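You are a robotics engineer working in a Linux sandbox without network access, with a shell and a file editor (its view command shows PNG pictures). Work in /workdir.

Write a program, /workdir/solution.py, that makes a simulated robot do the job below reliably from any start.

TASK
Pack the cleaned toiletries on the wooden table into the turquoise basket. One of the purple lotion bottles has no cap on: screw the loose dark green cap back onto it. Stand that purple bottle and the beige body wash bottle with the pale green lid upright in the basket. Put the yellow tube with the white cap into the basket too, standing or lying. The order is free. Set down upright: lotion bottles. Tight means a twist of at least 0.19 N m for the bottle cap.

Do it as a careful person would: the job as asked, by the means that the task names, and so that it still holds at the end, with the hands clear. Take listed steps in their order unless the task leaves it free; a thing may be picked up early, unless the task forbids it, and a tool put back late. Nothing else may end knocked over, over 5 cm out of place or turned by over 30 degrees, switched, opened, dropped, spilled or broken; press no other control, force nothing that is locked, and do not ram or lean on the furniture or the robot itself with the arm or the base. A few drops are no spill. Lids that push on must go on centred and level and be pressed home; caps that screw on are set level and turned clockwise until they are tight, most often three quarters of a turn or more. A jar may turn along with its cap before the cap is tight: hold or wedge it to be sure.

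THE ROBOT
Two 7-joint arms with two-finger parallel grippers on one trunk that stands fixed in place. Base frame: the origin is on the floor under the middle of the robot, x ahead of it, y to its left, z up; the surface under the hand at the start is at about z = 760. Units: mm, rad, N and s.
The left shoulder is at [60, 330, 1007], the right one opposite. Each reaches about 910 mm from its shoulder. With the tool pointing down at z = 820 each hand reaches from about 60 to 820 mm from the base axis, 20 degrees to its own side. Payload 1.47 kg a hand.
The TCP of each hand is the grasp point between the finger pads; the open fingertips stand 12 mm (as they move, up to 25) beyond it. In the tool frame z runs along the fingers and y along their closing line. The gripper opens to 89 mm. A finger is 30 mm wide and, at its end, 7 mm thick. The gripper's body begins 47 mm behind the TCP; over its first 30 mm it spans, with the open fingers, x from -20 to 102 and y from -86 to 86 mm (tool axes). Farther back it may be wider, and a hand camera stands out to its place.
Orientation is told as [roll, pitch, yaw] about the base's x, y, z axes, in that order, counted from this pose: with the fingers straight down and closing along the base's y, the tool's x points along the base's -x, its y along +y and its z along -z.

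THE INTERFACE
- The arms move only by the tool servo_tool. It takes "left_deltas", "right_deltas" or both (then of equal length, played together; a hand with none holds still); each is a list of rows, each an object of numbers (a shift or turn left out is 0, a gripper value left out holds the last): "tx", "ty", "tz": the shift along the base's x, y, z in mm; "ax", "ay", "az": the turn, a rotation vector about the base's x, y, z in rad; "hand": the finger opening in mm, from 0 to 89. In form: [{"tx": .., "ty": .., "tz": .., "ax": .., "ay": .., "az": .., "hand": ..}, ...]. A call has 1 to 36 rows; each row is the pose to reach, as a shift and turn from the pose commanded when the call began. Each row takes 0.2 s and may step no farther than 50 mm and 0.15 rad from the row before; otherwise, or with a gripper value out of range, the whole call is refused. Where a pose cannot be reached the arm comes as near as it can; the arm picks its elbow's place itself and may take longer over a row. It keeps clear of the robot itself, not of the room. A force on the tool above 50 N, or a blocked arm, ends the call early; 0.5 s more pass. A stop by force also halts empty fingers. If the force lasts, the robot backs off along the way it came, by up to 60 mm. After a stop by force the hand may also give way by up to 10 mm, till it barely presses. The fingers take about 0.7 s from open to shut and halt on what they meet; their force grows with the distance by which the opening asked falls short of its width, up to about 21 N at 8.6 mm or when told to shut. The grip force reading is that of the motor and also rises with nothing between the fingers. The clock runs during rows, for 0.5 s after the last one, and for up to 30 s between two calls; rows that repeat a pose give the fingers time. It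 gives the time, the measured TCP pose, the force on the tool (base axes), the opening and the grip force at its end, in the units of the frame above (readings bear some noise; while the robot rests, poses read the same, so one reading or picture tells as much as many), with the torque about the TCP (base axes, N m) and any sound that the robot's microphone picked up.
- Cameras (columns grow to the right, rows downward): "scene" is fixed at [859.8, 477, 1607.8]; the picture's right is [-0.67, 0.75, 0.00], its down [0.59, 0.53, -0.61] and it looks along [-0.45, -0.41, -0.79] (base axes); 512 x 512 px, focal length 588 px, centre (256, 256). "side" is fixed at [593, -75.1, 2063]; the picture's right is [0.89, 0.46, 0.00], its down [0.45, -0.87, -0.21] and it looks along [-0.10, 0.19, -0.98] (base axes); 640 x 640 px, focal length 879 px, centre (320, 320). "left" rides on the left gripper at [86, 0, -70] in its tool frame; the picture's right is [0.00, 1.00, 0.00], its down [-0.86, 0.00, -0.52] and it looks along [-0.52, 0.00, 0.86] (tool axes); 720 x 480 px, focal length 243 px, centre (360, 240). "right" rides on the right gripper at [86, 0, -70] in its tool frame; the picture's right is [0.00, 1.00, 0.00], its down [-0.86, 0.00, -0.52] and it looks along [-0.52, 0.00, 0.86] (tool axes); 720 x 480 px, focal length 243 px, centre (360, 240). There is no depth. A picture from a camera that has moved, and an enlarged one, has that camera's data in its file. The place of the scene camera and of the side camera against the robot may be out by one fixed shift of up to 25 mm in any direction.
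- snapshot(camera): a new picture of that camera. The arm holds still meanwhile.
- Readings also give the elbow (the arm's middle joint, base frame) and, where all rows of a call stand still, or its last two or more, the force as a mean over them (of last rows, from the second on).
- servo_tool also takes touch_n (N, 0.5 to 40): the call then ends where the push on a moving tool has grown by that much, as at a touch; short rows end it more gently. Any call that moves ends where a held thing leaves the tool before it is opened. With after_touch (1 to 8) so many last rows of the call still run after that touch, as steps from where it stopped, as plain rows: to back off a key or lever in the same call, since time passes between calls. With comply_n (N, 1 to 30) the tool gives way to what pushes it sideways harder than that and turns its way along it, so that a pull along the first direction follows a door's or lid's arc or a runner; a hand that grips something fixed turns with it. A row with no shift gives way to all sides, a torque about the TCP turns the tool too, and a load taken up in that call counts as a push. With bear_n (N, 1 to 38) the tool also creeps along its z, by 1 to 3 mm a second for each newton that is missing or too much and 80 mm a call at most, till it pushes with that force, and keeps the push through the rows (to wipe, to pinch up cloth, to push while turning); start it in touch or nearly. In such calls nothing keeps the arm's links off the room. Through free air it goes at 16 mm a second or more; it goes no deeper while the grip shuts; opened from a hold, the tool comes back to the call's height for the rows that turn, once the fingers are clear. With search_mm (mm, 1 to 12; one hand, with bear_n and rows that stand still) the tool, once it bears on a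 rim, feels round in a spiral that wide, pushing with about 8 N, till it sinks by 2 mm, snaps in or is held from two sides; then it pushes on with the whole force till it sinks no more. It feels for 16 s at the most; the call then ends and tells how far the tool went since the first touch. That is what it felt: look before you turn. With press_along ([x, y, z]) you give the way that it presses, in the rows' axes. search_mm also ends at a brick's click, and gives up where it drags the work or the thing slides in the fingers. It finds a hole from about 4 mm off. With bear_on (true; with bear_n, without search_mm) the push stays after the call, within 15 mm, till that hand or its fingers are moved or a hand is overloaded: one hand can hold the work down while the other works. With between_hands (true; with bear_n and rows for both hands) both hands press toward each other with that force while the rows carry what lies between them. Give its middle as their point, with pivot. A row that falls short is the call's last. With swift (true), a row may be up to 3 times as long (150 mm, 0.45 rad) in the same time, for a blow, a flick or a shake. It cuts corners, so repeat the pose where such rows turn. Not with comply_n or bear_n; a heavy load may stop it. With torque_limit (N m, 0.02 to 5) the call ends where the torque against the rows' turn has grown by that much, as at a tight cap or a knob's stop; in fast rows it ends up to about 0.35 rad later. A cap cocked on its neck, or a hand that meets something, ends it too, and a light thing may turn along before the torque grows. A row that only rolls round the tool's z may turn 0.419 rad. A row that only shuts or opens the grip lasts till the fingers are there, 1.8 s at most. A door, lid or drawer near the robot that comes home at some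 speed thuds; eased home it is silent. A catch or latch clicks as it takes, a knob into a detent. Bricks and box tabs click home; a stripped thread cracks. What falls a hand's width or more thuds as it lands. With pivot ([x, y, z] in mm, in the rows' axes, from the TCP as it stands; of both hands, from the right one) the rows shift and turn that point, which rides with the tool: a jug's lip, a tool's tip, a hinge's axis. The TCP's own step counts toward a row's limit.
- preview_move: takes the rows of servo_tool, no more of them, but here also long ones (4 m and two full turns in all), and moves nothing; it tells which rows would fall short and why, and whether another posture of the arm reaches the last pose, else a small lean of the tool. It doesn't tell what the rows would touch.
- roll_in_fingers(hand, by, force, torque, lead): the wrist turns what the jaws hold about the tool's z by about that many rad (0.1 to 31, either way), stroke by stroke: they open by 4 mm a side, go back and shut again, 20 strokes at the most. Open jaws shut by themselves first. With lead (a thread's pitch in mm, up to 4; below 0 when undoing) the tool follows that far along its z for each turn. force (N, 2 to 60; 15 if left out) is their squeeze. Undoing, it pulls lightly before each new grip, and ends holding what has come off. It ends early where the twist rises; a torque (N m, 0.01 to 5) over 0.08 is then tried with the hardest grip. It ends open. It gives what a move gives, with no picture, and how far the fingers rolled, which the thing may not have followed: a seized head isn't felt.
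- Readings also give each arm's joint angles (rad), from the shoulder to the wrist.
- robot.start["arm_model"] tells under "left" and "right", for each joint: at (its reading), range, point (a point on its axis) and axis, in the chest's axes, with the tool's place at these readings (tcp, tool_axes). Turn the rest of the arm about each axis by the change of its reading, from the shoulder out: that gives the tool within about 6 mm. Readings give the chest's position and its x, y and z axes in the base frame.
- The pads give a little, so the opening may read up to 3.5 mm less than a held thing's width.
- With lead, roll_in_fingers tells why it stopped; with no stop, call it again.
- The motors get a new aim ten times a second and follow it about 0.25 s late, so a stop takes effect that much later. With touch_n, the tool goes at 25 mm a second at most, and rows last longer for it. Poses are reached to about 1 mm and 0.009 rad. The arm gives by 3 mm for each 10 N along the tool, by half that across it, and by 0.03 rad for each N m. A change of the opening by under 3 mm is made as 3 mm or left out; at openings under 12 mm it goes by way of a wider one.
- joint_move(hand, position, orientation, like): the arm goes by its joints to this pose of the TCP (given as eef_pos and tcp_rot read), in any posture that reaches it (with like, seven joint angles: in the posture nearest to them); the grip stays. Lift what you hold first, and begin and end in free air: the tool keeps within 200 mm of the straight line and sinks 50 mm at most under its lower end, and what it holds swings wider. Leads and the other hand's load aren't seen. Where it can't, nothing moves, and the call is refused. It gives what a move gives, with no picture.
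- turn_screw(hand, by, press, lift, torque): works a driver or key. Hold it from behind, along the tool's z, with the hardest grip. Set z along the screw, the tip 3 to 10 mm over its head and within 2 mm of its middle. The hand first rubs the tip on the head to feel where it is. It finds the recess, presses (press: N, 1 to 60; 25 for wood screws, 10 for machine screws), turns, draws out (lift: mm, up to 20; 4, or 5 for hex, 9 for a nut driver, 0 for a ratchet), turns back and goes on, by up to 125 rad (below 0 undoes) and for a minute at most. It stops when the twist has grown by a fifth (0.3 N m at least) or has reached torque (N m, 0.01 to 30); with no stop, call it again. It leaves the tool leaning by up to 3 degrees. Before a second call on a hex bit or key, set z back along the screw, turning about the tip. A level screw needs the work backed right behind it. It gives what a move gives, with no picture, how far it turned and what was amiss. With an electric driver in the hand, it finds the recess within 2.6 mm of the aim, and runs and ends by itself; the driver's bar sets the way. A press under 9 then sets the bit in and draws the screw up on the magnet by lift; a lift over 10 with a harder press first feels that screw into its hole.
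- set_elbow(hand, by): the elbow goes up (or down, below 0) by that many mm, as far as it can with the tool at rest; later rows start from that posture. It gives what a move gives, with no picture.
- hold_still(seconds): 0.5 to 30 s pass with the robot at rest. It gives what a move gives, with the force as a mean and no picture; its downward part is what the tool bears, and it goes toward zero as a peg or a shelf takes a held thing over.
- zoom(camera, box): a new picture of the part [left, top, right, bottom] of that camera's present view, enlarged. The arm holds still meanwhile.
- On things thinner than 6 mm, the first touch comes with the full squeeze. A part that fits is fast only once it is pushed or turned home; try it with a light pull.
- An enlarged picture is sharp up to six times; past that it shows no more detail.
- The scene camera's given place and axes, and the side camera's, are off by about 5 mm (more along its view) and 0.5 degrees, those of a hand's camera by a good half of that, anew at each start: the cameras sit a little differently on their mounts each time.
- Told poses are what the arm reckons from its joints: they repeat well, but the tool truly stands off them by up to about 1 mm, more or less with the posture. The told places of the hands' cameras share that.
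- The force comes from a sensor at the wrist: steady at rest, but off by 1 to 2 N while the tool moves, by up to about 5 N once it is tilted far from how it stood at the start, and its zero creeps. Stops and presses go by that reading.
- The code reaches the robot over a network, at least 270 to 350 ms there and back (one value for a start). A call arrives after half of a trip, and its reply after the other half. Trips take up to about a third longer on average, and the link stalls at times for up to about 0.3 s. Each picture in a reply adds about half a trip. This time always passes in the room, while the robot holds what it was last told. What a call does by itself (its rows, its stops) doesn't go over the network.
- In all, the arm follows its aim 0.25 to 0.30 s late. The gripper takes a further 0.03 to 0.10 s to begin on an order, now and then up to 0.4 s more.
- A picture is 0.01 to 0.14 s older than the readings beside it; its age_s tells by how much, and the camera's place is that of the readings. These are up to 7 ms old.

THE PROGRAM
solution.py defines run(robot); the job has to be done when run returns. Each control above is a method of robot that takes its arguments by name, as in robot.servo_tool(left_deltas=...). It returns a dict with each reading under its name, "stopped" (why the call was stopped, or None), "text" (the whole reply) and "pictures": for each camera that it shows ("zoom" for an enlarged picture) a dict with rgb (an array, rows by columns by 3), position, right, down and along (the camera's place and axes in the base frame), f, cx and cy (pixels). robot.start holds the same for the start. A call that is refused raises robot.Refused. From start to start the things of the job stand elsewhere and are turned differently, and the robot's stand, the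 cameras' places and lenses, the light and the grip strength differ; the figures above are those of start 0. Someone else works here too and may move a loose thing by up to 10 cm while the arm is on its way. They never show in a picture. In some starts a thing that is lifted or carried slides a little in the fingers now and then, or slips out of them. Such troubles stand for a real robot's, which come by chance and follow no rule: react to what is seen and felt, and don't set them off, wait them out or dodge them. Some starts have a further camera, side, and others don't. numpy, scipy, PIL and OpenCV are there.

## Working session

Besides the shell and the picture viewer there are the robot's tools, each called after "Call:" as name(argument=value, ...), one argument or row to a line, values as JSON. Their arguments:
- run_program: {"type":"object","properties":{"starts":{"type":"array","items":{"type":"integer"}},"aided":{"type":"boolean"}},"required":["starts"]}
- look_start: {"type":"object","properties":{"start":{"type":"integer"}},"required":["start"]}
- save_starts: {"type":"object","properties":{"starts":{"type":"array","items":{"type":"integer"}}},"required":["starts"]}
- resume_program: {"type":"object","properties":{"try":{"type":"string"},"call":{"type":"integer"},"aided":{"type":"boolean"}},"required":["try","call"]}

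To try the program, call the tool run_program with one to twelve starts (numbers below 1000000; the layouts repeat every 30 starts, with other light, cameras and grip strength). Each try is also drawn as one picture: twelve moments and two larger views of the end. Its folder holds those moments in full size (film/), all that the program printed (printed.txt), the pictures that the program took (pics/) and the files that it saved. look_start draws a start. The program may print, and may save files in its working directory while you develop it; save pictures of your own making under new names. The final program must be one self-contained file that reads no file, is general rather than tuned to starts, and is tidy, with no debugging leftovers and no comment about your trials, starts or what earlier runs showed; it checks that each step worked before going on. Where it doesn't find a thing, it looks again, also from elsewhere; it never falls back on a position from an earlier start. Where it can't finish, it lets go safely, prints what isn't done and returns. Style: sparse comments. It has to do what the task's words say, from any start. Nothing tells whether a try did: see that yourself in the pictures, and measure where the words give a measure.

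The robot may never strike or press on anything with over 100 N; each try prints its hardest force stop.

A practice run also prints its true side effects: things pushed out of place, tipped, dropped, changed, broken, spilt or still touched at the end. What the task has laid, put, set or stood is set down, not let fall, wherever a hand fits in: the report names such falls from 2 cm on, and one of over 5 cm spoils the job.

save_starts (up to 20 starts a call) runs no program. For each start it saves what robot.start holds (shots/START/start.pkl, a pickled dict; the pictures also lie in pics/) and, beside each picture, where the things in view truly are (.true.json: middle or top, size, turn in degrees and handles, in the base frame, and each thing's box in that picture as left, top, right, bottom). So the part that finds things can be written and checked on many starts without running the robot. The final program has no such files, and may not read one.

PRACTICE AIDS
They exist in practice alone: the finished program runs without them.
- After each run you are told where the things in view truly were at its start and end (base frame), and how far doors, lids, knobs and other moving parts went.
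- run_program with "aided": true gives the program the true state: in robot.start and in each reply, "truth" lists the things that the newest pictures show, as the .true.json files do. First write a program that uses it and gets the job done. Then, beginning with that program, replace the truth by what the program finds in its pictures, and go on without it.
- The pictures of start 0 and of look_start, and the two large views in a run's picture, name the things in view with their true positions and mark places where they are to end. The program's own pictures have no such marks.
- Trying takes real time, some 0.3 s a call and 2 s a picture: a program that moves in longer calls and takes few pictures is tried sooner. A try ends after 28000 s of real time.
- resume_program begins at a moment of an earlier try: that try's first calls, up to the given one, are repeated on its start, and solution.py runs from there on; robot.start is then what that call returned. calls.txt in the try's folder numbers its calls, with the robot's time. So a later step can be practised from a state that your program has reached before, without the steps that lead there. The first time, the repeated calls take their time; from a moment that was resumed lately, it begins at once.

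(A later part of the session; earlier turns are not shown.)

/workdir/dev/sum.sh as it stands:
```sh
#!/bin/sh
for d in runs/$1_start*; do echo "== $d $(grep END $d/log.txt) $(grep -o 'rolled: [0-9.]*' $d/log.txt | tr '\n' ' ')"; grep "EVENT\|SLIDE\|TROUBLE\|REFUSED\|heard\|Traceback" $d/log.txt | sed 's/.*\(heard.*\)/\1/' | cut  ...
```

Call:
run_program(
  starts=[9,11,12,13,14,15,17,19,24,25],
  aided=true,
)

```text
start 9: the program ran to its end; ended at 375 s after 158 calls; force stops 0; side effects: none; picture: runs/016_start9/film.png
truly, at the start (base frame, mm): slim lotion bottle middle [722.0, -231.0, 840.0], turned 174.0 degrees; basket top [692.0, 266.0, 764.0], turned -67.0 degrees; body wash bottle middle [514.0, -66.0, 821.0], turned 163.0 degrees; sun lotion tube middle [914.0, -165.0, 774.0], turned 144.0 degrees; plastic basket middle [692.0, 266.0, 800.0], turned -67.0 degrees; body wash bottle lid middle [514.0, -66.0, 889.0], turned to -0.0 degrees (shut 0.0, open 150.0)
truly, at the end (base frame, mm): slim lotion bottle middle [693.0, 341.0, 843.0], turned -86.0 degrees; basket top [692.0, 266.0, 764.0], turned -67.0 degrees; body wash bottle middle [683.0, 202.0, 824.0], turned 128.0 degrees; sun lotion tube middle [690.0, 269.0, 777.0], turned 53.0 degrees; plastic basket middle [692.0, 266.0, 800.0], turned -67.0 degrees; bottle cap middle [693.0, 341.0, 923.0], turned -97.0 degrees; wipes pack flap middle [627.0, -403.0, 797.0], turned to -0.0 degrees (shut 0.0, open 176.0)
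truly, parts that move: body wash bottle lid turns from 0 (shut) to 150 (open) degrees: -0 at the start, -0 to -0 on the way, -0 at the end; wipes pack flap turns from 0 (shut) to 176 (open) degrees: -0 at the start, -0 to -0 on the way, -0 at the end; shampoo bottle lid turns from 0 (shut) to 150 (open) degrees: -0 at the start, -0 to -0 on the way, -0 at the end; soap pump slides from 0 (shut) to 13 (open) mm: -0 at the start, -0 to -0 on the way, -0 at the end
All is packed, and the cap is tight.

start 11: the program ran to its end; ended at 387 s after 154 calls; force stops 0; side effects: none; picture: runs/016_start11/film.png
truly, at the start (base frame, mm): slim lotion bottle middle [710.0, -53.0, 840.0], turned -30.0 degrees; basket top [771.0, 377.0, 764.0], turned 157.0 degrees; body wash bottle middle [462.0, 21.0, 821.0], turned -68.0 degrees; sun lotion tube middle [967.0, 151.0, 774.0], turned 98.0 degrees; plastic basket middle [771.0, 377.0, 800.0], turned 157.0 degrees; body wash bottle lid middle [462.0, 21.0, 889.0], turned to -0.0 degrees (shut 0.0, open 150.0); wipes pack flap middle [627.0, -353.0, 797.0], turned to -0.0 degrees (shut 0.0, open 176.0); wet wipe middle [628.0, -358.0, 783.0], its own corners [[708.0, -292.0, 783.0], [530.0, -322.0, 783.0], [537.0, -359.0, 784.0], [714.0, -329.0, 784.0]], 66% lying open; wipes pack middle [627.0, -354.0, 778.0], turned -170.0 degrees
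truly, at the end (base frame, mm): slim lotion bottle middle [816.0, 326.0, 843.0], turned -7.0 degrees; basket top [771.0, 377.0, 764.0], turned 157.0 degrees; body wash bottle middle [729.0, 427.0, 824.0], turned -8.0 degrees; sun lotion tube middle [786.0, 376.0, 777.0], turned 97.0 degrees; plastic basket middle [771.0, 377.0, 800.0], turned 157.0 degrees; wipes pack flap middle [627.0, -353.0, 797.0], turned to -0.0 degrees (shut 0.0, open 176.0)
truly, parts that move: body wash bottle lid turns from 0 (shut) to 150 (open) degrees: -0 at the start, -0 to -0 on the way, -0 at the end; wipes pack flap turns from 0 (shut) to 176 (open) degrees: -0 at the start, -0 to -0 on the way, -0 at the end; shampoo bottle lid turns from 0 (shut) to 150 (open) degrees: -0 at the start, -0 to -0 on the way, -0 at the end; soap pump slides from 0 (shut) to 13 (open) mm: -0 at the start, -0 to -0 on the way, -0 at the end; spray bottle trigger turns from 0 (shut) to 20 (open) degrees: -0 at the start, -0 to -0 on the way, -0 at the end
All is packed, and the cap is tight.

start 12: the program ran to its end; ended at 387 s after 164 calls; force stops 0; side effects: none; picture: runs/016_start12/film.png
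truly, at the start (base frame, mm): slim lotion bottle middle [724.0, -116.0, 840.0], turned -123.0 degrees; basket top [727.0, 190.0, 764.0], turned -155.0 degrees; body wash bottle middle [468.0, -97.0, 821.0], turned -17.0 degrees; sun lotion tube middle [873.0, -136.0, 774.0], turned 99.0 degrees; plastic basket middle [727.0, 190.0, 800.0], turned -155.0 degrees; body wash bottle lid middle [468.0, -97.0, 889.0], turned to -0.0 degrees (shut 0.0, open 150.0); bottle cap middle [590.0, -200.0, 775.0], turned -90.0 degrees; wipes pack flap middle [627.0, -453.0, 797.0], turned to -0.0 degrees (shut 0.0, open 176.0)
truly, at the end (base frame, mm): slim lotion bottle middle [768.0, 242.0, 843.0], turned 12.0 degrees; basket top [727.0, 190.0, 764.0], turned -155.0 degrees; body wash bottle middle [687.0, 137.0, 824.0], turned 9.0 degrees; sun lotion tube middle [726.0, 190.0, 777.0], turned 87.0 degrees; plastic basket middle [727.0, 190.0, 800.0], turned -155.0 degrees; wipes pack flap middle [627.0, -453.0, 797.0], turned to -0.0 degrees (shut 0.0, open 176.0)
truly, parts that move: body wash bottle lid turns from 0 (shut) to 150 (open) degrees: -0 at the start, -0 to -0 on the way, -0 at the end; wipes pack flap turns from 0 (shut) to 176 (open) degrees: -0 at the start, -0 to -0 on the way, -0 at the end; shampoo bottle lid turns from 0 (shut) to 150 (open) degrees: -0 at the start, -0 to -0 on the way, -0 at the end; soap pump slides from 0 (shut) to 13 (open) mm: -0 at the start, -0 to -0 on the way, -0 at the end
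All is packed, and the cap is tight.

start 13: the program ran to its end; ended at 356 s after 143 calls; force stops 0; side effects: none; picture: runs/016_start13/film.png
truly, at the start (base frame, mm): slim lotion bottle middle [857.0, -168.0, 840.0], turned 65.0 degrees; basket top [746.0, 186.0, 764.0], turned -152.0 degrees; body wash bottle middle [502.0, -107.0, 821.0], turned 66.0 degrees; sun lotion tube middle [807.0, -156.0, 774.0], turned 146.0 degrees; plastic basket middle [746.0, 186.0, 800.0], turned -152.0 degrees; body wash bottle lid middle [502.0, -107.0, 889.0], turned to -0.0 degrees (shut 0.0, open 150.0); bottle cap middle [590.0, -150.0, 775.0], turned -90.0 degrees; wipes pack flap middle [627.0, -403.0, 797.0], turned to -0.0 degrees (shut 0.0, open 176.0); wet wipe middle [628.0, -408.0, 783.0], its own corners [[708.0, -342.0, 783.0], [530.0, -372.0, 783.0], [537.0, -409.0, 784.0], [714.0, -379.0, 784.0]], 66% lying open; wipes pack middle [627.0, -404.0, 778.0], turned -170.0 degrees
truly, at the end (base frame, mm): slim lotion bottle middle [802.0, 234.0, 843.0], turned 118.0 degrees; basket top [746.0, 186.0, 764.0], turned -152.0 degrees; body wash bottle middle [765.0, 154.0, 824.0], turned 27.0 degrees; sun lotion tube middle [710.0, 181.0, 777.0], turned 132.0 degrees; plastic basket middle [746.0, 186.0, 800.0], turned -152.0 degrees; wipes pack flap middle [627.0, -403.0, 797.0], turned to -0.0 degrees (shut 0.0, open 176.0)
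truly, parts that move: body wash bottle lid turns from 0 (shut) to 150 (open) degrees: -0 at the start, -0 to -0 on the way, -0 at the end; wipes pack flap turns from 0 (shut) to 176 (open) degrees: -0 at the start, -0 to -0 on the way, -0 at the end; shampoo bottle lid turns from 0 (shut) to 150 (open) degrees: -0 at the start, -0 to -0 on the way, -0 at the end
All is packed, and the cap is tight.

start 14: the program ran to its end; ended at 360 s after 151 calls; force stops 0; side effects: none; picture: runs/016_start14/film.png
truly, at the start (base frame, mm): slim lotion bottle middle [736.0, -222.0, 840.0], turned 159.0 degrees; basket top [686.0, 276.0, 764.0], turned -56.0 degrees; body wash bottle middle [543.0, -206.0, 821.0], turned -4.0 degrees; sun lotion tube middle [569.0, -158.0, 774.0], turned -82.0 degrees; plastic basket middle [686.0, 276.0, 800.0], turned -56.0 degrees; wipes pack flap middle [527.0, -403.0, 797.0], turned to -0.0 degrees (shut 0.0, open 176.0); wet wipe middle [528.0, -408.0, 783.0], its own corners [[608.0, -342.0, 783.0], [430.0, -372.0, 783.0], [437.0, -409.0, 784.0], [614.0, -379.0, 784.0]], 66% lying open; wipes pack middle [527.0, -404.0, 778.0], turned -170.0 degrees
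truly, at the end (base frame, mm): slim lotion bottle middle [692.0, 212.0, 843.0], turned 135.0 degrees; basket top [686.0, 276.0, 764.0], turned -56.0 degrees; body wash bottle middle [677.0, 342.0, 824.0], turned -37.0 degrees; sun lotion tube middle [700.0, 270.0, 777.0], turned -119.0 degrees; plastic basket middle [686.0, 276.0, 800.0], turned -56.0 degrees; wipes pack flap middle [527.0, -403.0, 797.0], turned to -0.0 degrees (shut 0.0, open 176.0); wet wipe middle [528.0, -408.0, 783.0], its own corners [[608.0, -342.0, 783.0], [430.0, -372.0, 783.0], [437.0, -409.0, 784.0], [614.0, -379.0, 784.0]], 66% lying open; wipes pack middle [527.0, -404.0, 778.0], turned -170.0 degrees; body wash bottle lid middle [677.0, 342.0, 892.0], turned to -0.0 degrees (shut 0.0, open 150.0)
truly, parts that move: wipes pack flap turns from 0 (shut) to 176 (open) degrees: -0 at the start, -0 to -0 on the way, -0 at the end; body wash bottle lid turns from 0 (shut) to 150 (open) degrees: -0 at the start, -0 to -0 on the way, -0 at the end; shampoo bottle lid turns from 0 (shut) to 150 (open) degrees: -0 at the start, -0 to -0 on the way, -0 at the end
All is packed, and the cap is tight.

start 15: the program ran to its end; ended at 410 s after 166 calls; force stops 0; side effects: none; picture: runs/016_start15/film.png
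truly, at the start (base frame, mm): slim lotion bottle middle [642.0, -163.0, 840.0], turned -96.0 degrees; basket top [708.0, 186.0, 764.0], turned -43.0 degrees; body wash bottle middle [502.0, 115.0, 821.0], turned 114.0 degrees; sun lotion tube middle [749.0, -67.0, 774.0], turned -179.0 degrees; plastic basket middle [708.0, 186.0, 800.0], turned -43.0 degrees; body wash bottle lid middle [502.0, 115.0, 889.0], turned to -0.0 degrees (shut 0.0, open 150.0); bottle cap middle [540.0, -150.0, 775.0], turned -90.0 degrees; wipes pack flap middle [577.0, -403.0, 797.0], turned to -0.0 degrees (shut 0.0, open 176.0); wet wipe middle [578.0, -408.0, 783.0], its own corners [[658.0, -342.0, 783.0], [480.0, -372.0, 783.0], [487.0, -409.0, 784.0], [664.0, -379.0, 784.0]], 66% lying open; wipes pack middle [577.0, -404.0, 778.0], turned -170.0 degrees
truly, at the end (base frame, mm): slim lotion bottle middle [731.0, 122.0, 843.0], turned -24.0 degrees; basket top [709.0, 186.0, 764.0], turned -43.0 degrees; body wash bottle middle [683.0, 249.0, 824.0], turned 156.0 degrees; sun lotion tube middle [709.0, 185.0, 777.0], turned 78.0 degrees; plastic basket middle [709.0, 186.0, 800.0], turned -43.0 degrees; wipes pack flap middle [577.0, -403.0, 797.0], turned to -0.0 degrees (shut 0.0, open 176.0); wet wipe middle [578.0, -408.0, 783.0], its own corners [[658.0, -342.0, 783.0], [480.0, -372.0, 783.0], [487.0, -409.0, 784.0], [664.0, -379.0, 784.0]], 66% lying open; wipes pack middle [577.0, -404.0, 778.0], turned -170.0 degrees
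truly, parts that move: body wash bottle lid turns from 0 (shut) to 150 (open) degrees: -0 at the start, -0 to -0 on the way, -0 at the end; wipes pack flap turns from 0 (shut) to 176 (open) degrees: -0 at the start, -0 to -0 on the way, -0 at the end; shampoo bottle lid turns from 0 (shut) to 150 (open) degrees: -0 at the start, -0 to -0 on the way, -0 at the end
Looking again: the tube slipped out of the fingers
All is packed, and the cap is tight.

start 17: the program ran to its end; ended at 431 s after 183 calls; force stops 0; side effects: none; picture: runs/016_start17/film.png
truly, at the start (base frame, mm): slim lotion bottle middle [694.0, -279.0, 840.0], turned -90.0 degrees; basket top [750.0, 167.0, 764.0], turned 136.0 degrees; body wash bottle middle [442.0, -41.0, 821.0], turned 57.0 degrees; sun lotion tube middle [910.0, 18.0, 774.0], turned 146.0 degrees; plastic basket middle [750.0, 167.0, 800.0], turned 136.0 degrees; body wash bottle lid middle [442.0, -41.0, 889.0], turned to -0.0 degrees (shut 0.0, open 150.0)
truly, at the end (base frame, mm): slim lotion bottle middle [751.0, 109.0, 843.0], turned 177.0 degrees; basket top [717.0, 174.0, 764.0], turned 136.0 degrees; body wash bottle middle [696.0, 237.0, 824.0], turned 150.0 degrees; sun lotion tube middle [719.0, 174.0, 777.0], turned 77.0 degrees; plastic basket middle [717.0, 174.0, 800.0], turned 136.0 degrees; wipes pack flap middle [577.0, -453.0, 797.0], turned to -0.0 degrees (shut 0.0, open 176.0); wet wipe middle [578.0, -458.0, 783.0], its own corners [[658.0, -392.0, 783.0], [480.0, -422.0, 783.0], [487.0, -459.0, 784.0], [664.0, -429.0, 784.0]], 66% lying open; wipes pack middle [577.0, -453.0, 778.0], turned -170.0 degrees
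truly, parts that move: body wash bottle lid turns from 0 (shut) to 150 (open) degrees: -0 at the start, -0 to -0 on the way, -0 at the end; wipes pack flap turns from 0 (shut) to 176 (open) degrees: -0 at the start, -0 to -0 on the way, -0 at the end; shampoo bottle lid turns from 0 (shut) to 150 (open) degrees: -0 at the start, -0 to -0 on the way, -0 at the end
All is packed, and the cap is tight.

start 19: the program ran to its end; ended at 436 s after 187 calls; force stops 0; side effects: none; picture: runs/016_start19/film.png
truly, at the start (base frame, mm): slim lotion bottle middle [683.0, -45.0, 840.0], turned -29.0 degrees; basket top [666.0, 188.0, 764.0], turned -150.0 degrees; body wash bottle middle [412.0, -88.0, 821.0], turned -144.0 degrees; sun lotion tube middle [915.0, 114.0, 774.0], turned 43.0 degrees; plastic basket middle [666.0, 188.0, 800.0], turned -150.0 degrees; body wash bottle lid middle [412.0, -88.0, 889.0], turned to -0.0 degrees (shut 0.0, open 150.0); bottle cap middle [540.0, -150.0, 775.0], turned -90.0 degrees
truly, at the end (base frame, mm): slim lotion bottle middle [669.0, 243.0, 843.0], turned 20.0 degrees; basket top [633.0, 187.0, 764.0], turned -149.0 degrees; body wash bottle middle [599.0, 127.0, 824.0], turned -144.0 degrees; sun lotion tube middle [631.0, 185.0, 777.0], turned 90.0 degrees; plastic basket middle [633.0, 187.0, 800.0], turned -149.0 degrees; wipes pack flap middle [577.0, -403.0, 797.0], turned to -0.0 degrees (shut 0.0, open 176.0); bottle cap middle [669.0, 243.0, 923.0], turned -59.0 degrees; wet wipe middle [578.0, -408.0, 783.0], its own corners [[658.0, -342.0, 783.0], [480.0, -372.0, 783.0], [487.0, -409.0, 784.0], [664.0, -379.0, 784.0]], 66% lying open; wipes pack middle [577.0, -404.0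, 778.0], turned -170.0 degrees
truly, parts that move: body wash bottle lid turns from 0 (shut) to 150 (open) degrees: -0 at the start, -0 to -0 on the way, -0 at the end; wipes pack flap turns from 0 (shut) to 176 (open) degrees: -0 at the start, -0 to -0 on the way, -0 at the end; shampoo bottle lid turns from 0 (shut) to 150 (open) degrees: -0 at the start, -0 to -0 on the way, -0 at the end
All is packed, and the cap is tight.

start 24: the program ran to its end; ended at 348 s after 146 calls; force stops 0; side effects: none; picture: runs/016_start24/film.png
truly, at the start (base frame, mm): slim lotion bottle middle [600.0, -201.0, 840.0], turned -106.0 degrees; basket top [631.0, 337.0, 764.0], turned 167.0 degrees; body wash bottle middle [582.0, 69.0, 821.0], turned 171.0 degrees; sun lotion tube middle [760.0, -67.0, 774.0], turned -3.0 degrees; plastic basket middle [631.0, 337.0, 800.0], turned 167.0 degrees; body wash bottle lid middle [582.0, 69.0, 889.0], turned to -0.0 degrees (shut 0.0, open 150.0); bottle cap middle [490.0, -100.0, 775.0], turned -90.0 degrees; wipes pack flap middle [527.0, -353.0, 797.0], turned to -0.0 degrees (shut 0.0, open 176.0); wet wipe middle [528.0, -358.0, 783.0], its own corners [[608.0, -292.0, 783.0], [430.0, -322.0, 783.0], [437.0, -359.0, 784.0], [614.0, -329.0, 784.0]], 66% lying open; wipes pack middle [527.0, -354.0, 778.0], turned -170.0 degrees; tube cap middle [757.0, -129.0, 780.0], turned -3.0 degrees
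truly, at the end (base frame, mm): slim lotion bottle middle [695.0, 352.0, 843.0], turned -13.0 degrees; basket top [631.0, 337.0, 764.0], turned 167.0 degrees; body wash bottle middle [564.0, 320.0, 824.0], turned 151.0 degrees; sun lotion tube middle [632.0, 336.0, 777.0], turned 47.0 degrees; plastic basket middle [631.0, 337.0, 800.0], turned 167.0 degrees; body wash bottle lid middle [564.0, 320.0, 892.0], turned to -0.0 degrees (shut 0.0, open 150.0); wipes pack flap middle [527.0, -353.0, 797.0], turned to -0.0 degrees (shut 0.0, open 176.0); wet wipe middle [528.0, -358.0, 783.0], its own corners [[608.0, -292.0, 783.0], [430.0, -322.0, 783.0], [437.0, -359.0, 784.0], [614.0, -329.0, 784.0]], 66% lying open; wipes pack middle [527.0, -354.0, 778.0], turned -170.0 degrees; bottle cap middle [695.0, 352.0, 923.0], turned -42.0 degrees
truly, parts that move: body wash bottle lid turns from 0 (shut) to 150 (open) degrees: -0 at the start, -0 to -0 on the way, -0 at the end; wipes pack flap turns from 0 (shut) to 176 (open) degrees: -0 at the start, -0 to -0 on the way, -0 at the end; shampoo bottle lid turns from 0 (shut) to 150 (open) degrees: -0 at the start, -0 to -0 on the way, -0 at the end; soap pump slides from 0 (shut) to 13 (open) mm: -0 at the start, -0 to -0 on the way, -0 at the end
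All is packed, and the cap is tight.

start 25: the program ran to its end; ended at 324 s after 127 calls; force stops 0; side effects: none; picture: runs/016_start25/film.png
truly, at the start (base frame, mm): slim lotion bottle middle [796.0, -120.0, 840.0], turned -36.0 degrees; basket top [621.0, 267.0, 764.0], turned -179.0 degrees; body wash bottle middle [397.0, 95.0, 821.0], turned 158.0 degrees; sun lotion tube middle [672.0, -178.0, 774.0], turned -129.0 degrees; plastic basket middle [621.0, 267.0, 800.0], turned -179.0 degrees; body wash bottle lid middle [397.0, 95.0, 889.0], turned to -0.0 degrees (shut 0.0, open 150.0); bottle cap middle [490.0, -200.0, 775.0], turned -90.0 degrees; tube cap middle [624.0, -138.0, 780.0], turned -129.0 degrees; wipes pack flap middle [527.0, -453.0, 797.0], turned to -0.0 degrees (shut 0.0, open 176.0); wet wipe middle [528.0, -458.0, 783.0], its own corners [[608.0, -392.0, 783.0], [430.0, -422.0, 783.0], [437.0, -459.0, 784.0], [614.0, -429.0, 784.0]], 66% lying open; wipes pack middle [527.0, -453.0, 778.0], turned -170.0 degrees
truly, at the end (base frame, mm): slim lotion bottle middle [560.0, 238.0, 843.0], turned -10.0 degrees; basket top [621.0, 267.0, 764.0], turned -179.0 degrees; body wash bottle middle [679.0, 303.0, 824.0], turned -175.0 degrees; sun lotion tube middle [641.0, 257.0, 777.0], turned -119.0 degrees; plastic basket middle [621.0, 267.0, 800.0], turned -179.0 degrees; bottle cap middle [560.0, 238.0, 923.0], turned -76.0 degrees; wipes pack flap middle [527.0, -453.0, 797.0], turned to -0.0 degrees (shut 0.0, open 176.0); wet wipe middle [528.0, -458.0, 783.0], its own corners [[608.0, -392.0, 783.0], [430.0, -422.0, 783.0], [437.0, -459.0, 784.0], [614.0, -429.0, 784.0]], 66% lying open;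 wipes pack middle [527.0, -453.0, 778.0], turned -170.0 degrees; body wash bottle lid middle [679.0, 303.0, 892.0], turned to -0.0 degrees (shut 0.0, open 150.0); tube cap middle [587.0, 287.0, 783.0], turned -119.0 degrees
truly, parts that move: body wash bottle lid turns from 0 (shut) to 150 (open) degrees: -0 at the start, -0 to -0 on the way, -0 at the end; wipes pack flap turns from 0 (shut) to 176 (open) degrees: -0 at the start, -0 to -0 on the way, -0 at the end; shampoo bottle lid turns from 0 (shut) to 150 (open) degrees: -0 at the start, -0 to -0 on the way, -0 at the end
All is packed, and the cap is tight.
```

```bash
cd /workdir && dev/sum.sh 016; grep -n "peer\|pull\|push\|observe" runs/016_start11/log.txt | cut -c1-160 | head -12
```

```text
== runs/016_start11 END {'t': 387.0, 'n': 154} cpu 22 rolled: 5.969 
heard: thud']; EVENT tube moved by -117 -55;
== runs/016_start12 END {'t': 387.1, 'n': 164} cpu 20 rolled: 5.986 

== runs/016_start13 END {'t': 356.2, 'n': 143} cpu 17 rolled: 5.969 

== runs/016_start14 END {'t': 360.0, 'n': 151} cpu 21 rolled: 7.767 
 SLIDE wash [ 0.5 -0. 2.6 0. ]; SLIDE wash [-0.2 0.4 5.5 0. ]; SLIDE bottle [-3.5 0.7 3.7 1. ];
== runs/016_start15 END {'t': 410.1, 'n': 166} cpu 27 rolled: 5.986 
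 SLIDE tube [-8.1 -3.5 82.9 0. ];!!! TROUBLE the tube slipped out of the fingers; SLIDE bottle [-2.6 -0.8 1.5 0. ]; SLIDE bottle [-4.5 0.1 3. 1. ];
== runs/016_start17 END {'t': 430.7, 'n': 183} cpu 22 rolled: 5.969 
 EVENT basket moved by -33 7; EVENT tube moved by -101 -70; SLIDE bottle [ 1.3 3.3 -0.6 1. ];
== runs/016_start19 END {'t': 435.8, 'n': 187} cpu 24 rolled: 5.969 
 EVENT basket moved by -33 -1; EVENT tube moved by -16 37;
== runs/016_start24 END {'t': 348.0, 'n': 146} cpu 18 rolled: 6.074 

== runs/016_start25 END {'t': 324.3, 'n': 127} cpu 15 rolled: 5.986 
 SLIDE bottle [-5.4 0.3 1.4 1. ];
== runs/016_start9 END {'t': 375.2, 'n': 158} cpu 19 rolled: 5.969 
 EVENT tube moved by -73 -30;
17:  > observe #17  tube(968 150 8) e(1.3 -0.8 0) [0.1s]
21:  > observe #21  tube(968 150 8) e(1.3 -0.8 0) [0.1s]
23:  > observe #23  tube(968 150 8) e(0.8 -0.8 0) [0.1s]
25:  > observe #25  tube(969 150 8) e(1.8 -0.8 0) [0.1s]
30:  > observe #29  tube(971 159 -4) e(2.4 0.5 2) [0.0s]
31:  > slide done tube l push c14/47 x-76 z29 h337 t60 o0 ->(971,159,-4) lift0 [0.3s]
34:  > observe #32  tube(972 158 -5) e(3.4 -0.5 1) [0.1s]
36:  > observe #34  tube(971 158 -5) e(2.4 -0.5 1) [0.1s]
38:  > observe #36  tube(971 158 -5) e(2.4 -0.5 1) [0.1s]
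46:  > observe #41  tube(854 98 -6) e(3.3 0.1 -1) [0.1s]
47:  > slide done tube l pull c33/11 x-51 z28 h0 t63 o58 ->(854,102,-4) lift0 [0.3s]
51:  > observe #44  tube(855 98 -6) e(3.8 0.1 -1) [0.1s]
```

```bash
cd /workdir && sed -n 12,52p runs/016_start11/log.txt | cut -c1-230; echo; grep -n -B6 -A8 "rolled" runs/016_start14/log.txt | cut -c1-260
```

```text
11 29s joint r  (480.1 -129.9 1079.2 -80 -0) o88.7 F [-0.3, 0.0, 0.1] M [-0.02, -0.05, 0.0]  
13 35s joint r  (330.1 -400.1 1129.8 35 55) o88.7 F [0.1, 0.0, 0.1] M [0.0, 0.02, 0.04]  
  > survey basket(774 376 -24) e(3.4 -1.0 -1) open(713 -53 -34) e(2.9 -0.2 -4) wash(465 21 -71) e(2.7 0.2 -3) tube(969 150 7) e(2.3 -0.8 -1) cap(593 -99 0) e(3.2 0.6 -0) off [[1.2, -0.8, 5.9], [0.2, -1.4, 1.8]] [7.6s]
15 50s joint l  (900.4 163.0 1043.5 -11 55) o88.7 F [0.1, 0.2, -0.6] M [-0.06, -0.06, -0.03]  
16 58s servo l {'touch_n': 4} (900.7 164.3 858.4 -11 55) o88.7 F [-0.1, 0.1, -0.1] M [-0.03, -0.02, -0.01]  
  > observe #17  tube(968 150 8) e(1.3 -0.8 0) [0.1s]
18 61s servo l  (900.9 164.6 1042.6 -11 55) o88.7 F [0.3, -0.3, -0.6] M [0.0, -0.04, 0.03]  
19 65s servo l  (900.7 164.5 1043.6 -11 55) o0.0 F [-0.1, 0.1, -0.4] M [-0.03, -0.06, -0.01]  
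20 66s joint l  (896.7 114.4 1049.7 -15 60) o0.0 F [-0.2, -0.3, -0.6] M [-0.01, -0.08, 0.03]  
  > observe #21  tube(968 150 8) e(1.3 -0.8 0) [0.1s]
22 70s servo l  (896.8 114.0 860.4 -15 60) o0.0 F [-0.2, 0.1, -0.4] M [-0.04, -0.07, -0.01]  
  > observe #23  tube(968 150 8) e(0.8 -0.8 0) [0.1s]
24 74s servo l {'touch_n': 4} (896.3 114.7 788.4 -15 60) o0.0 F [0.4, 0.0, -0.2] M [-0.02, 0.0, -0.02]  
  > observe #25  tube(969 150 8) e(1.8 -0.8 0) [0.1s]
26 77s servo l {'touch_n': 6} (896.6 146.4 788.6 -15 60) o0.0 F [0.3, -0.2, -0.1] M [-0.02, 0.01, 0.0]  
      T tube 969 158 774 84 85
27 78s servo l  (896.7 140.7 788.6 -15 60) o0.0 F [0.2, 0.5, -0.6] M [-0.07, -0.06, -0.08]  
28 81s servo l  (896.3 140.0 1049.0 -15 60) o0.0 F [0.1, -0.1, -0.4] M [-0.01, -0.02, 0.01]  
  > observe #29  tube(971 159 -4) e(2.4 0.5 2) [0.0s]
  > slide done tube l push c14/47 x-76 z29 h337 t60 o0 ->(971,159,-4) lift0 [0.3s]
30 84s servo l  (896.3 140.0 1049.5 -15 60) o58.0 F [0.5, 0.0, -0.1] M [-0.02, 0.03, -0.01]  
31 85s servo l  (921.0 162.6 1047.4 -5 63) o58.0 F [0.3, 0.5, -0.8] M [-0.06, -0.08, -0.07]  
  > observe #32  tube(972 158 -5) e(3.4 -0.5 1) [0.1s]
33 88s servo l  (921.5 161.1 860.6 -5 63) o58.0 F [0.3, -0.3, 0.4] M [0.0, 0.03, 0.02]  
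  > observe #34  tube(971 158 -5) e(2.4 -0.5 1) [0.1s]
35 93s servo l {'touch_n': 4} (920.4 163.2 786.0 -5 63) o58.0 F [0.1, 0.1, -0.6] M [-0.04, -0.06, -0.01]  
  > observe #36  tube(971 158 -5) e(2.4 -0.5 1) [0.1s]
37 95s servo l  (920.1 162.7 785.8 -5 63) o39.3 F [-0.2, -0.3, -0.3] M [0.0, -0.03, 0.02]  
38 102s servo l {'touch_n': 6} (802.8 106.9 787.4 -5 63) o39.3 F [-0.3, 0.1, -1.2] M [-0.02, -0.04, -0.02]  
      T tube 852 103 776 84 84
   EVENT tube moved by -117 -55
39 103s servo l  (802.8 106.8 787.4 -5 63) o57.6 F [-0.1, 0.0, -0.4] M [-0.02, -0.06, 0.0]  
      T tube 851 98 774 85 85
40 106s servo l  (803.3 107.0 1047.5 -5 63) o57.6 F [0.1, -0.1, -0.6] M [-0.02, -0.08, 0.02]  
  > observe #41  tube(854 98 -6) e(3.3 0.1 -1) [0.1s]
  > slide done tube l pull c33/11 x-51 z28 h0 t63 o58 ->(854,102,-4) lift0 [0.3s]
  > transfer tube l c6/19 x24 z30 h0 t48 o66 ->(788,377,6) lift127 [0.1s]
42 109s servo l  (803.2 106.2 1047.9 -5 63) o65.6 F [0.3, 0.1, -0.4] M [-0.02, -0.03, -0.01]  
43 111s joint l  (870.0 97.6 1048.5 -6 48) o65.6 F [-0.1, -0.3, -0.5] M [0.02, -0.07, 0.02]  
  > observe #44  tube(855 98 -6) e(3.8 0.1 -1) [0.1s]
45 115s servo l  (878.1 95.7 849.5 -6 48) o65.6 F [-0.2, -0.1, -0.1] M [-0.01, -0.04, 0.01]  

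163-118 247s servo r  (570.0 0.6 1012.9 30 0) o31.6 F [0.1, 0.2, -0.5] M [-0.02, 0.0, 0.01]  
164-      T cap 569 1 996 -98 1
165-119 250s servo r {'touch_n': 4} (570.6 -0.2 975.8 30 -0) o31.2 F [0.0, 0.2, -0.5] M [-0.01, -0.01, 0.02]  
166-      T cap 569 0 959 -101 0
167-120 256s servo r {'touch_n': 2.5} (570.4 0.2 939.8 30 0) o31.2 F [0.6, 0.1, -2.1] M [-0.06, -0.03, 0.0] TOUCH 
168-      T cap 569 0 923 -100 0
169:121 293s roll_ r {'by': 14.0} (569.4 0.1 937.7 -6 0) o47.2 F [0.1, 0.2, -0.3] M [-0.01, -0.01, 0.02] the twist at the wrist rose to the torque asked for ['fingers rolled: 7.767', 'strokes: 5']
170-      T bottle 568 2 840 153 0
171-      T cap 568 1 920 159 0
172-122 295s servo r  (568.9 -0.4 1047.8 -6 0) o47.2 F [0.5, 0.0, -0.6] M [0.01, 0.05, 0.0]  
173-123 298s joint r  (330.1 -400.0 1130.2 35 55) o47.2 F [0.2, 0.2, -0.3] M [0.01, -0.02, 0.01]  
174-124 300s servo l  (563.0 3.7 862.5 157 -70) o60.8 F [-0.6, -0.3, 0.4] M [-0.02, 0.03, 0.08]  
175-125 303s servo l  (563.1 3.8 1107.7 157 -70) o60.8 F [-0.8, -0.4, 0.2] M [-0.02, -0.01, 0.11]  
176-126 308s joint l  (330.0 399.6 1129.4 -35 55) o60.8 F [-0.4, -0.1, 0.1] M [-0.02, -0.01, 0.05]  
177-  > transfer bottle l c1/3 x6 z111 h180 t45 o65 ->(694,210,139) lift148 [0.0s]
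```

```bash
cd /workdir && grep -n -B3 -A3 "thud" runs/016_start11/log.txt | cut -c1-230; echo; grep -c thud runs/0*/log.txt | grep -v ":0"; cat runs/016_start11/printed.txt | head
```

```text
2-      T wash 462 21 821 -68 0
3-      T tube 967 151 774 98 85
4-      T basket 771 377 800 157 0
5:1 4s joint l  (330.1 400.2 1130.0 -35 55) o88.7 F [0.5, 0.4, -0.6] M [-0.1, -0.01, -0.07]  ['heard: thud']
6-2 9s joint r  (330.1 -400.0 1129.8 35 55) o88.7 F [-0.2, -0.2, 0.2] M [-0.01, 0.02, 0.05]  
7-3 12s joint l  (720.7 169.6 1075.5 -12 38) o88.7 F [0.1, 0.3, 0.2] M [-0.03, 0.02, -0.03]  
8-      T cap 590 -100 775 -90 0

runs/008_start2/log.txt:1
runs/009_start8/log.txt:2
runs/010_start11/log.txt:1
runs/012_start11/log.txt:1
runs/014_start11/log.txt:1
runs/015_start11/log.txt:1
runs/016_start11/log.txt:1
All is packed, and the cap is tight.
```

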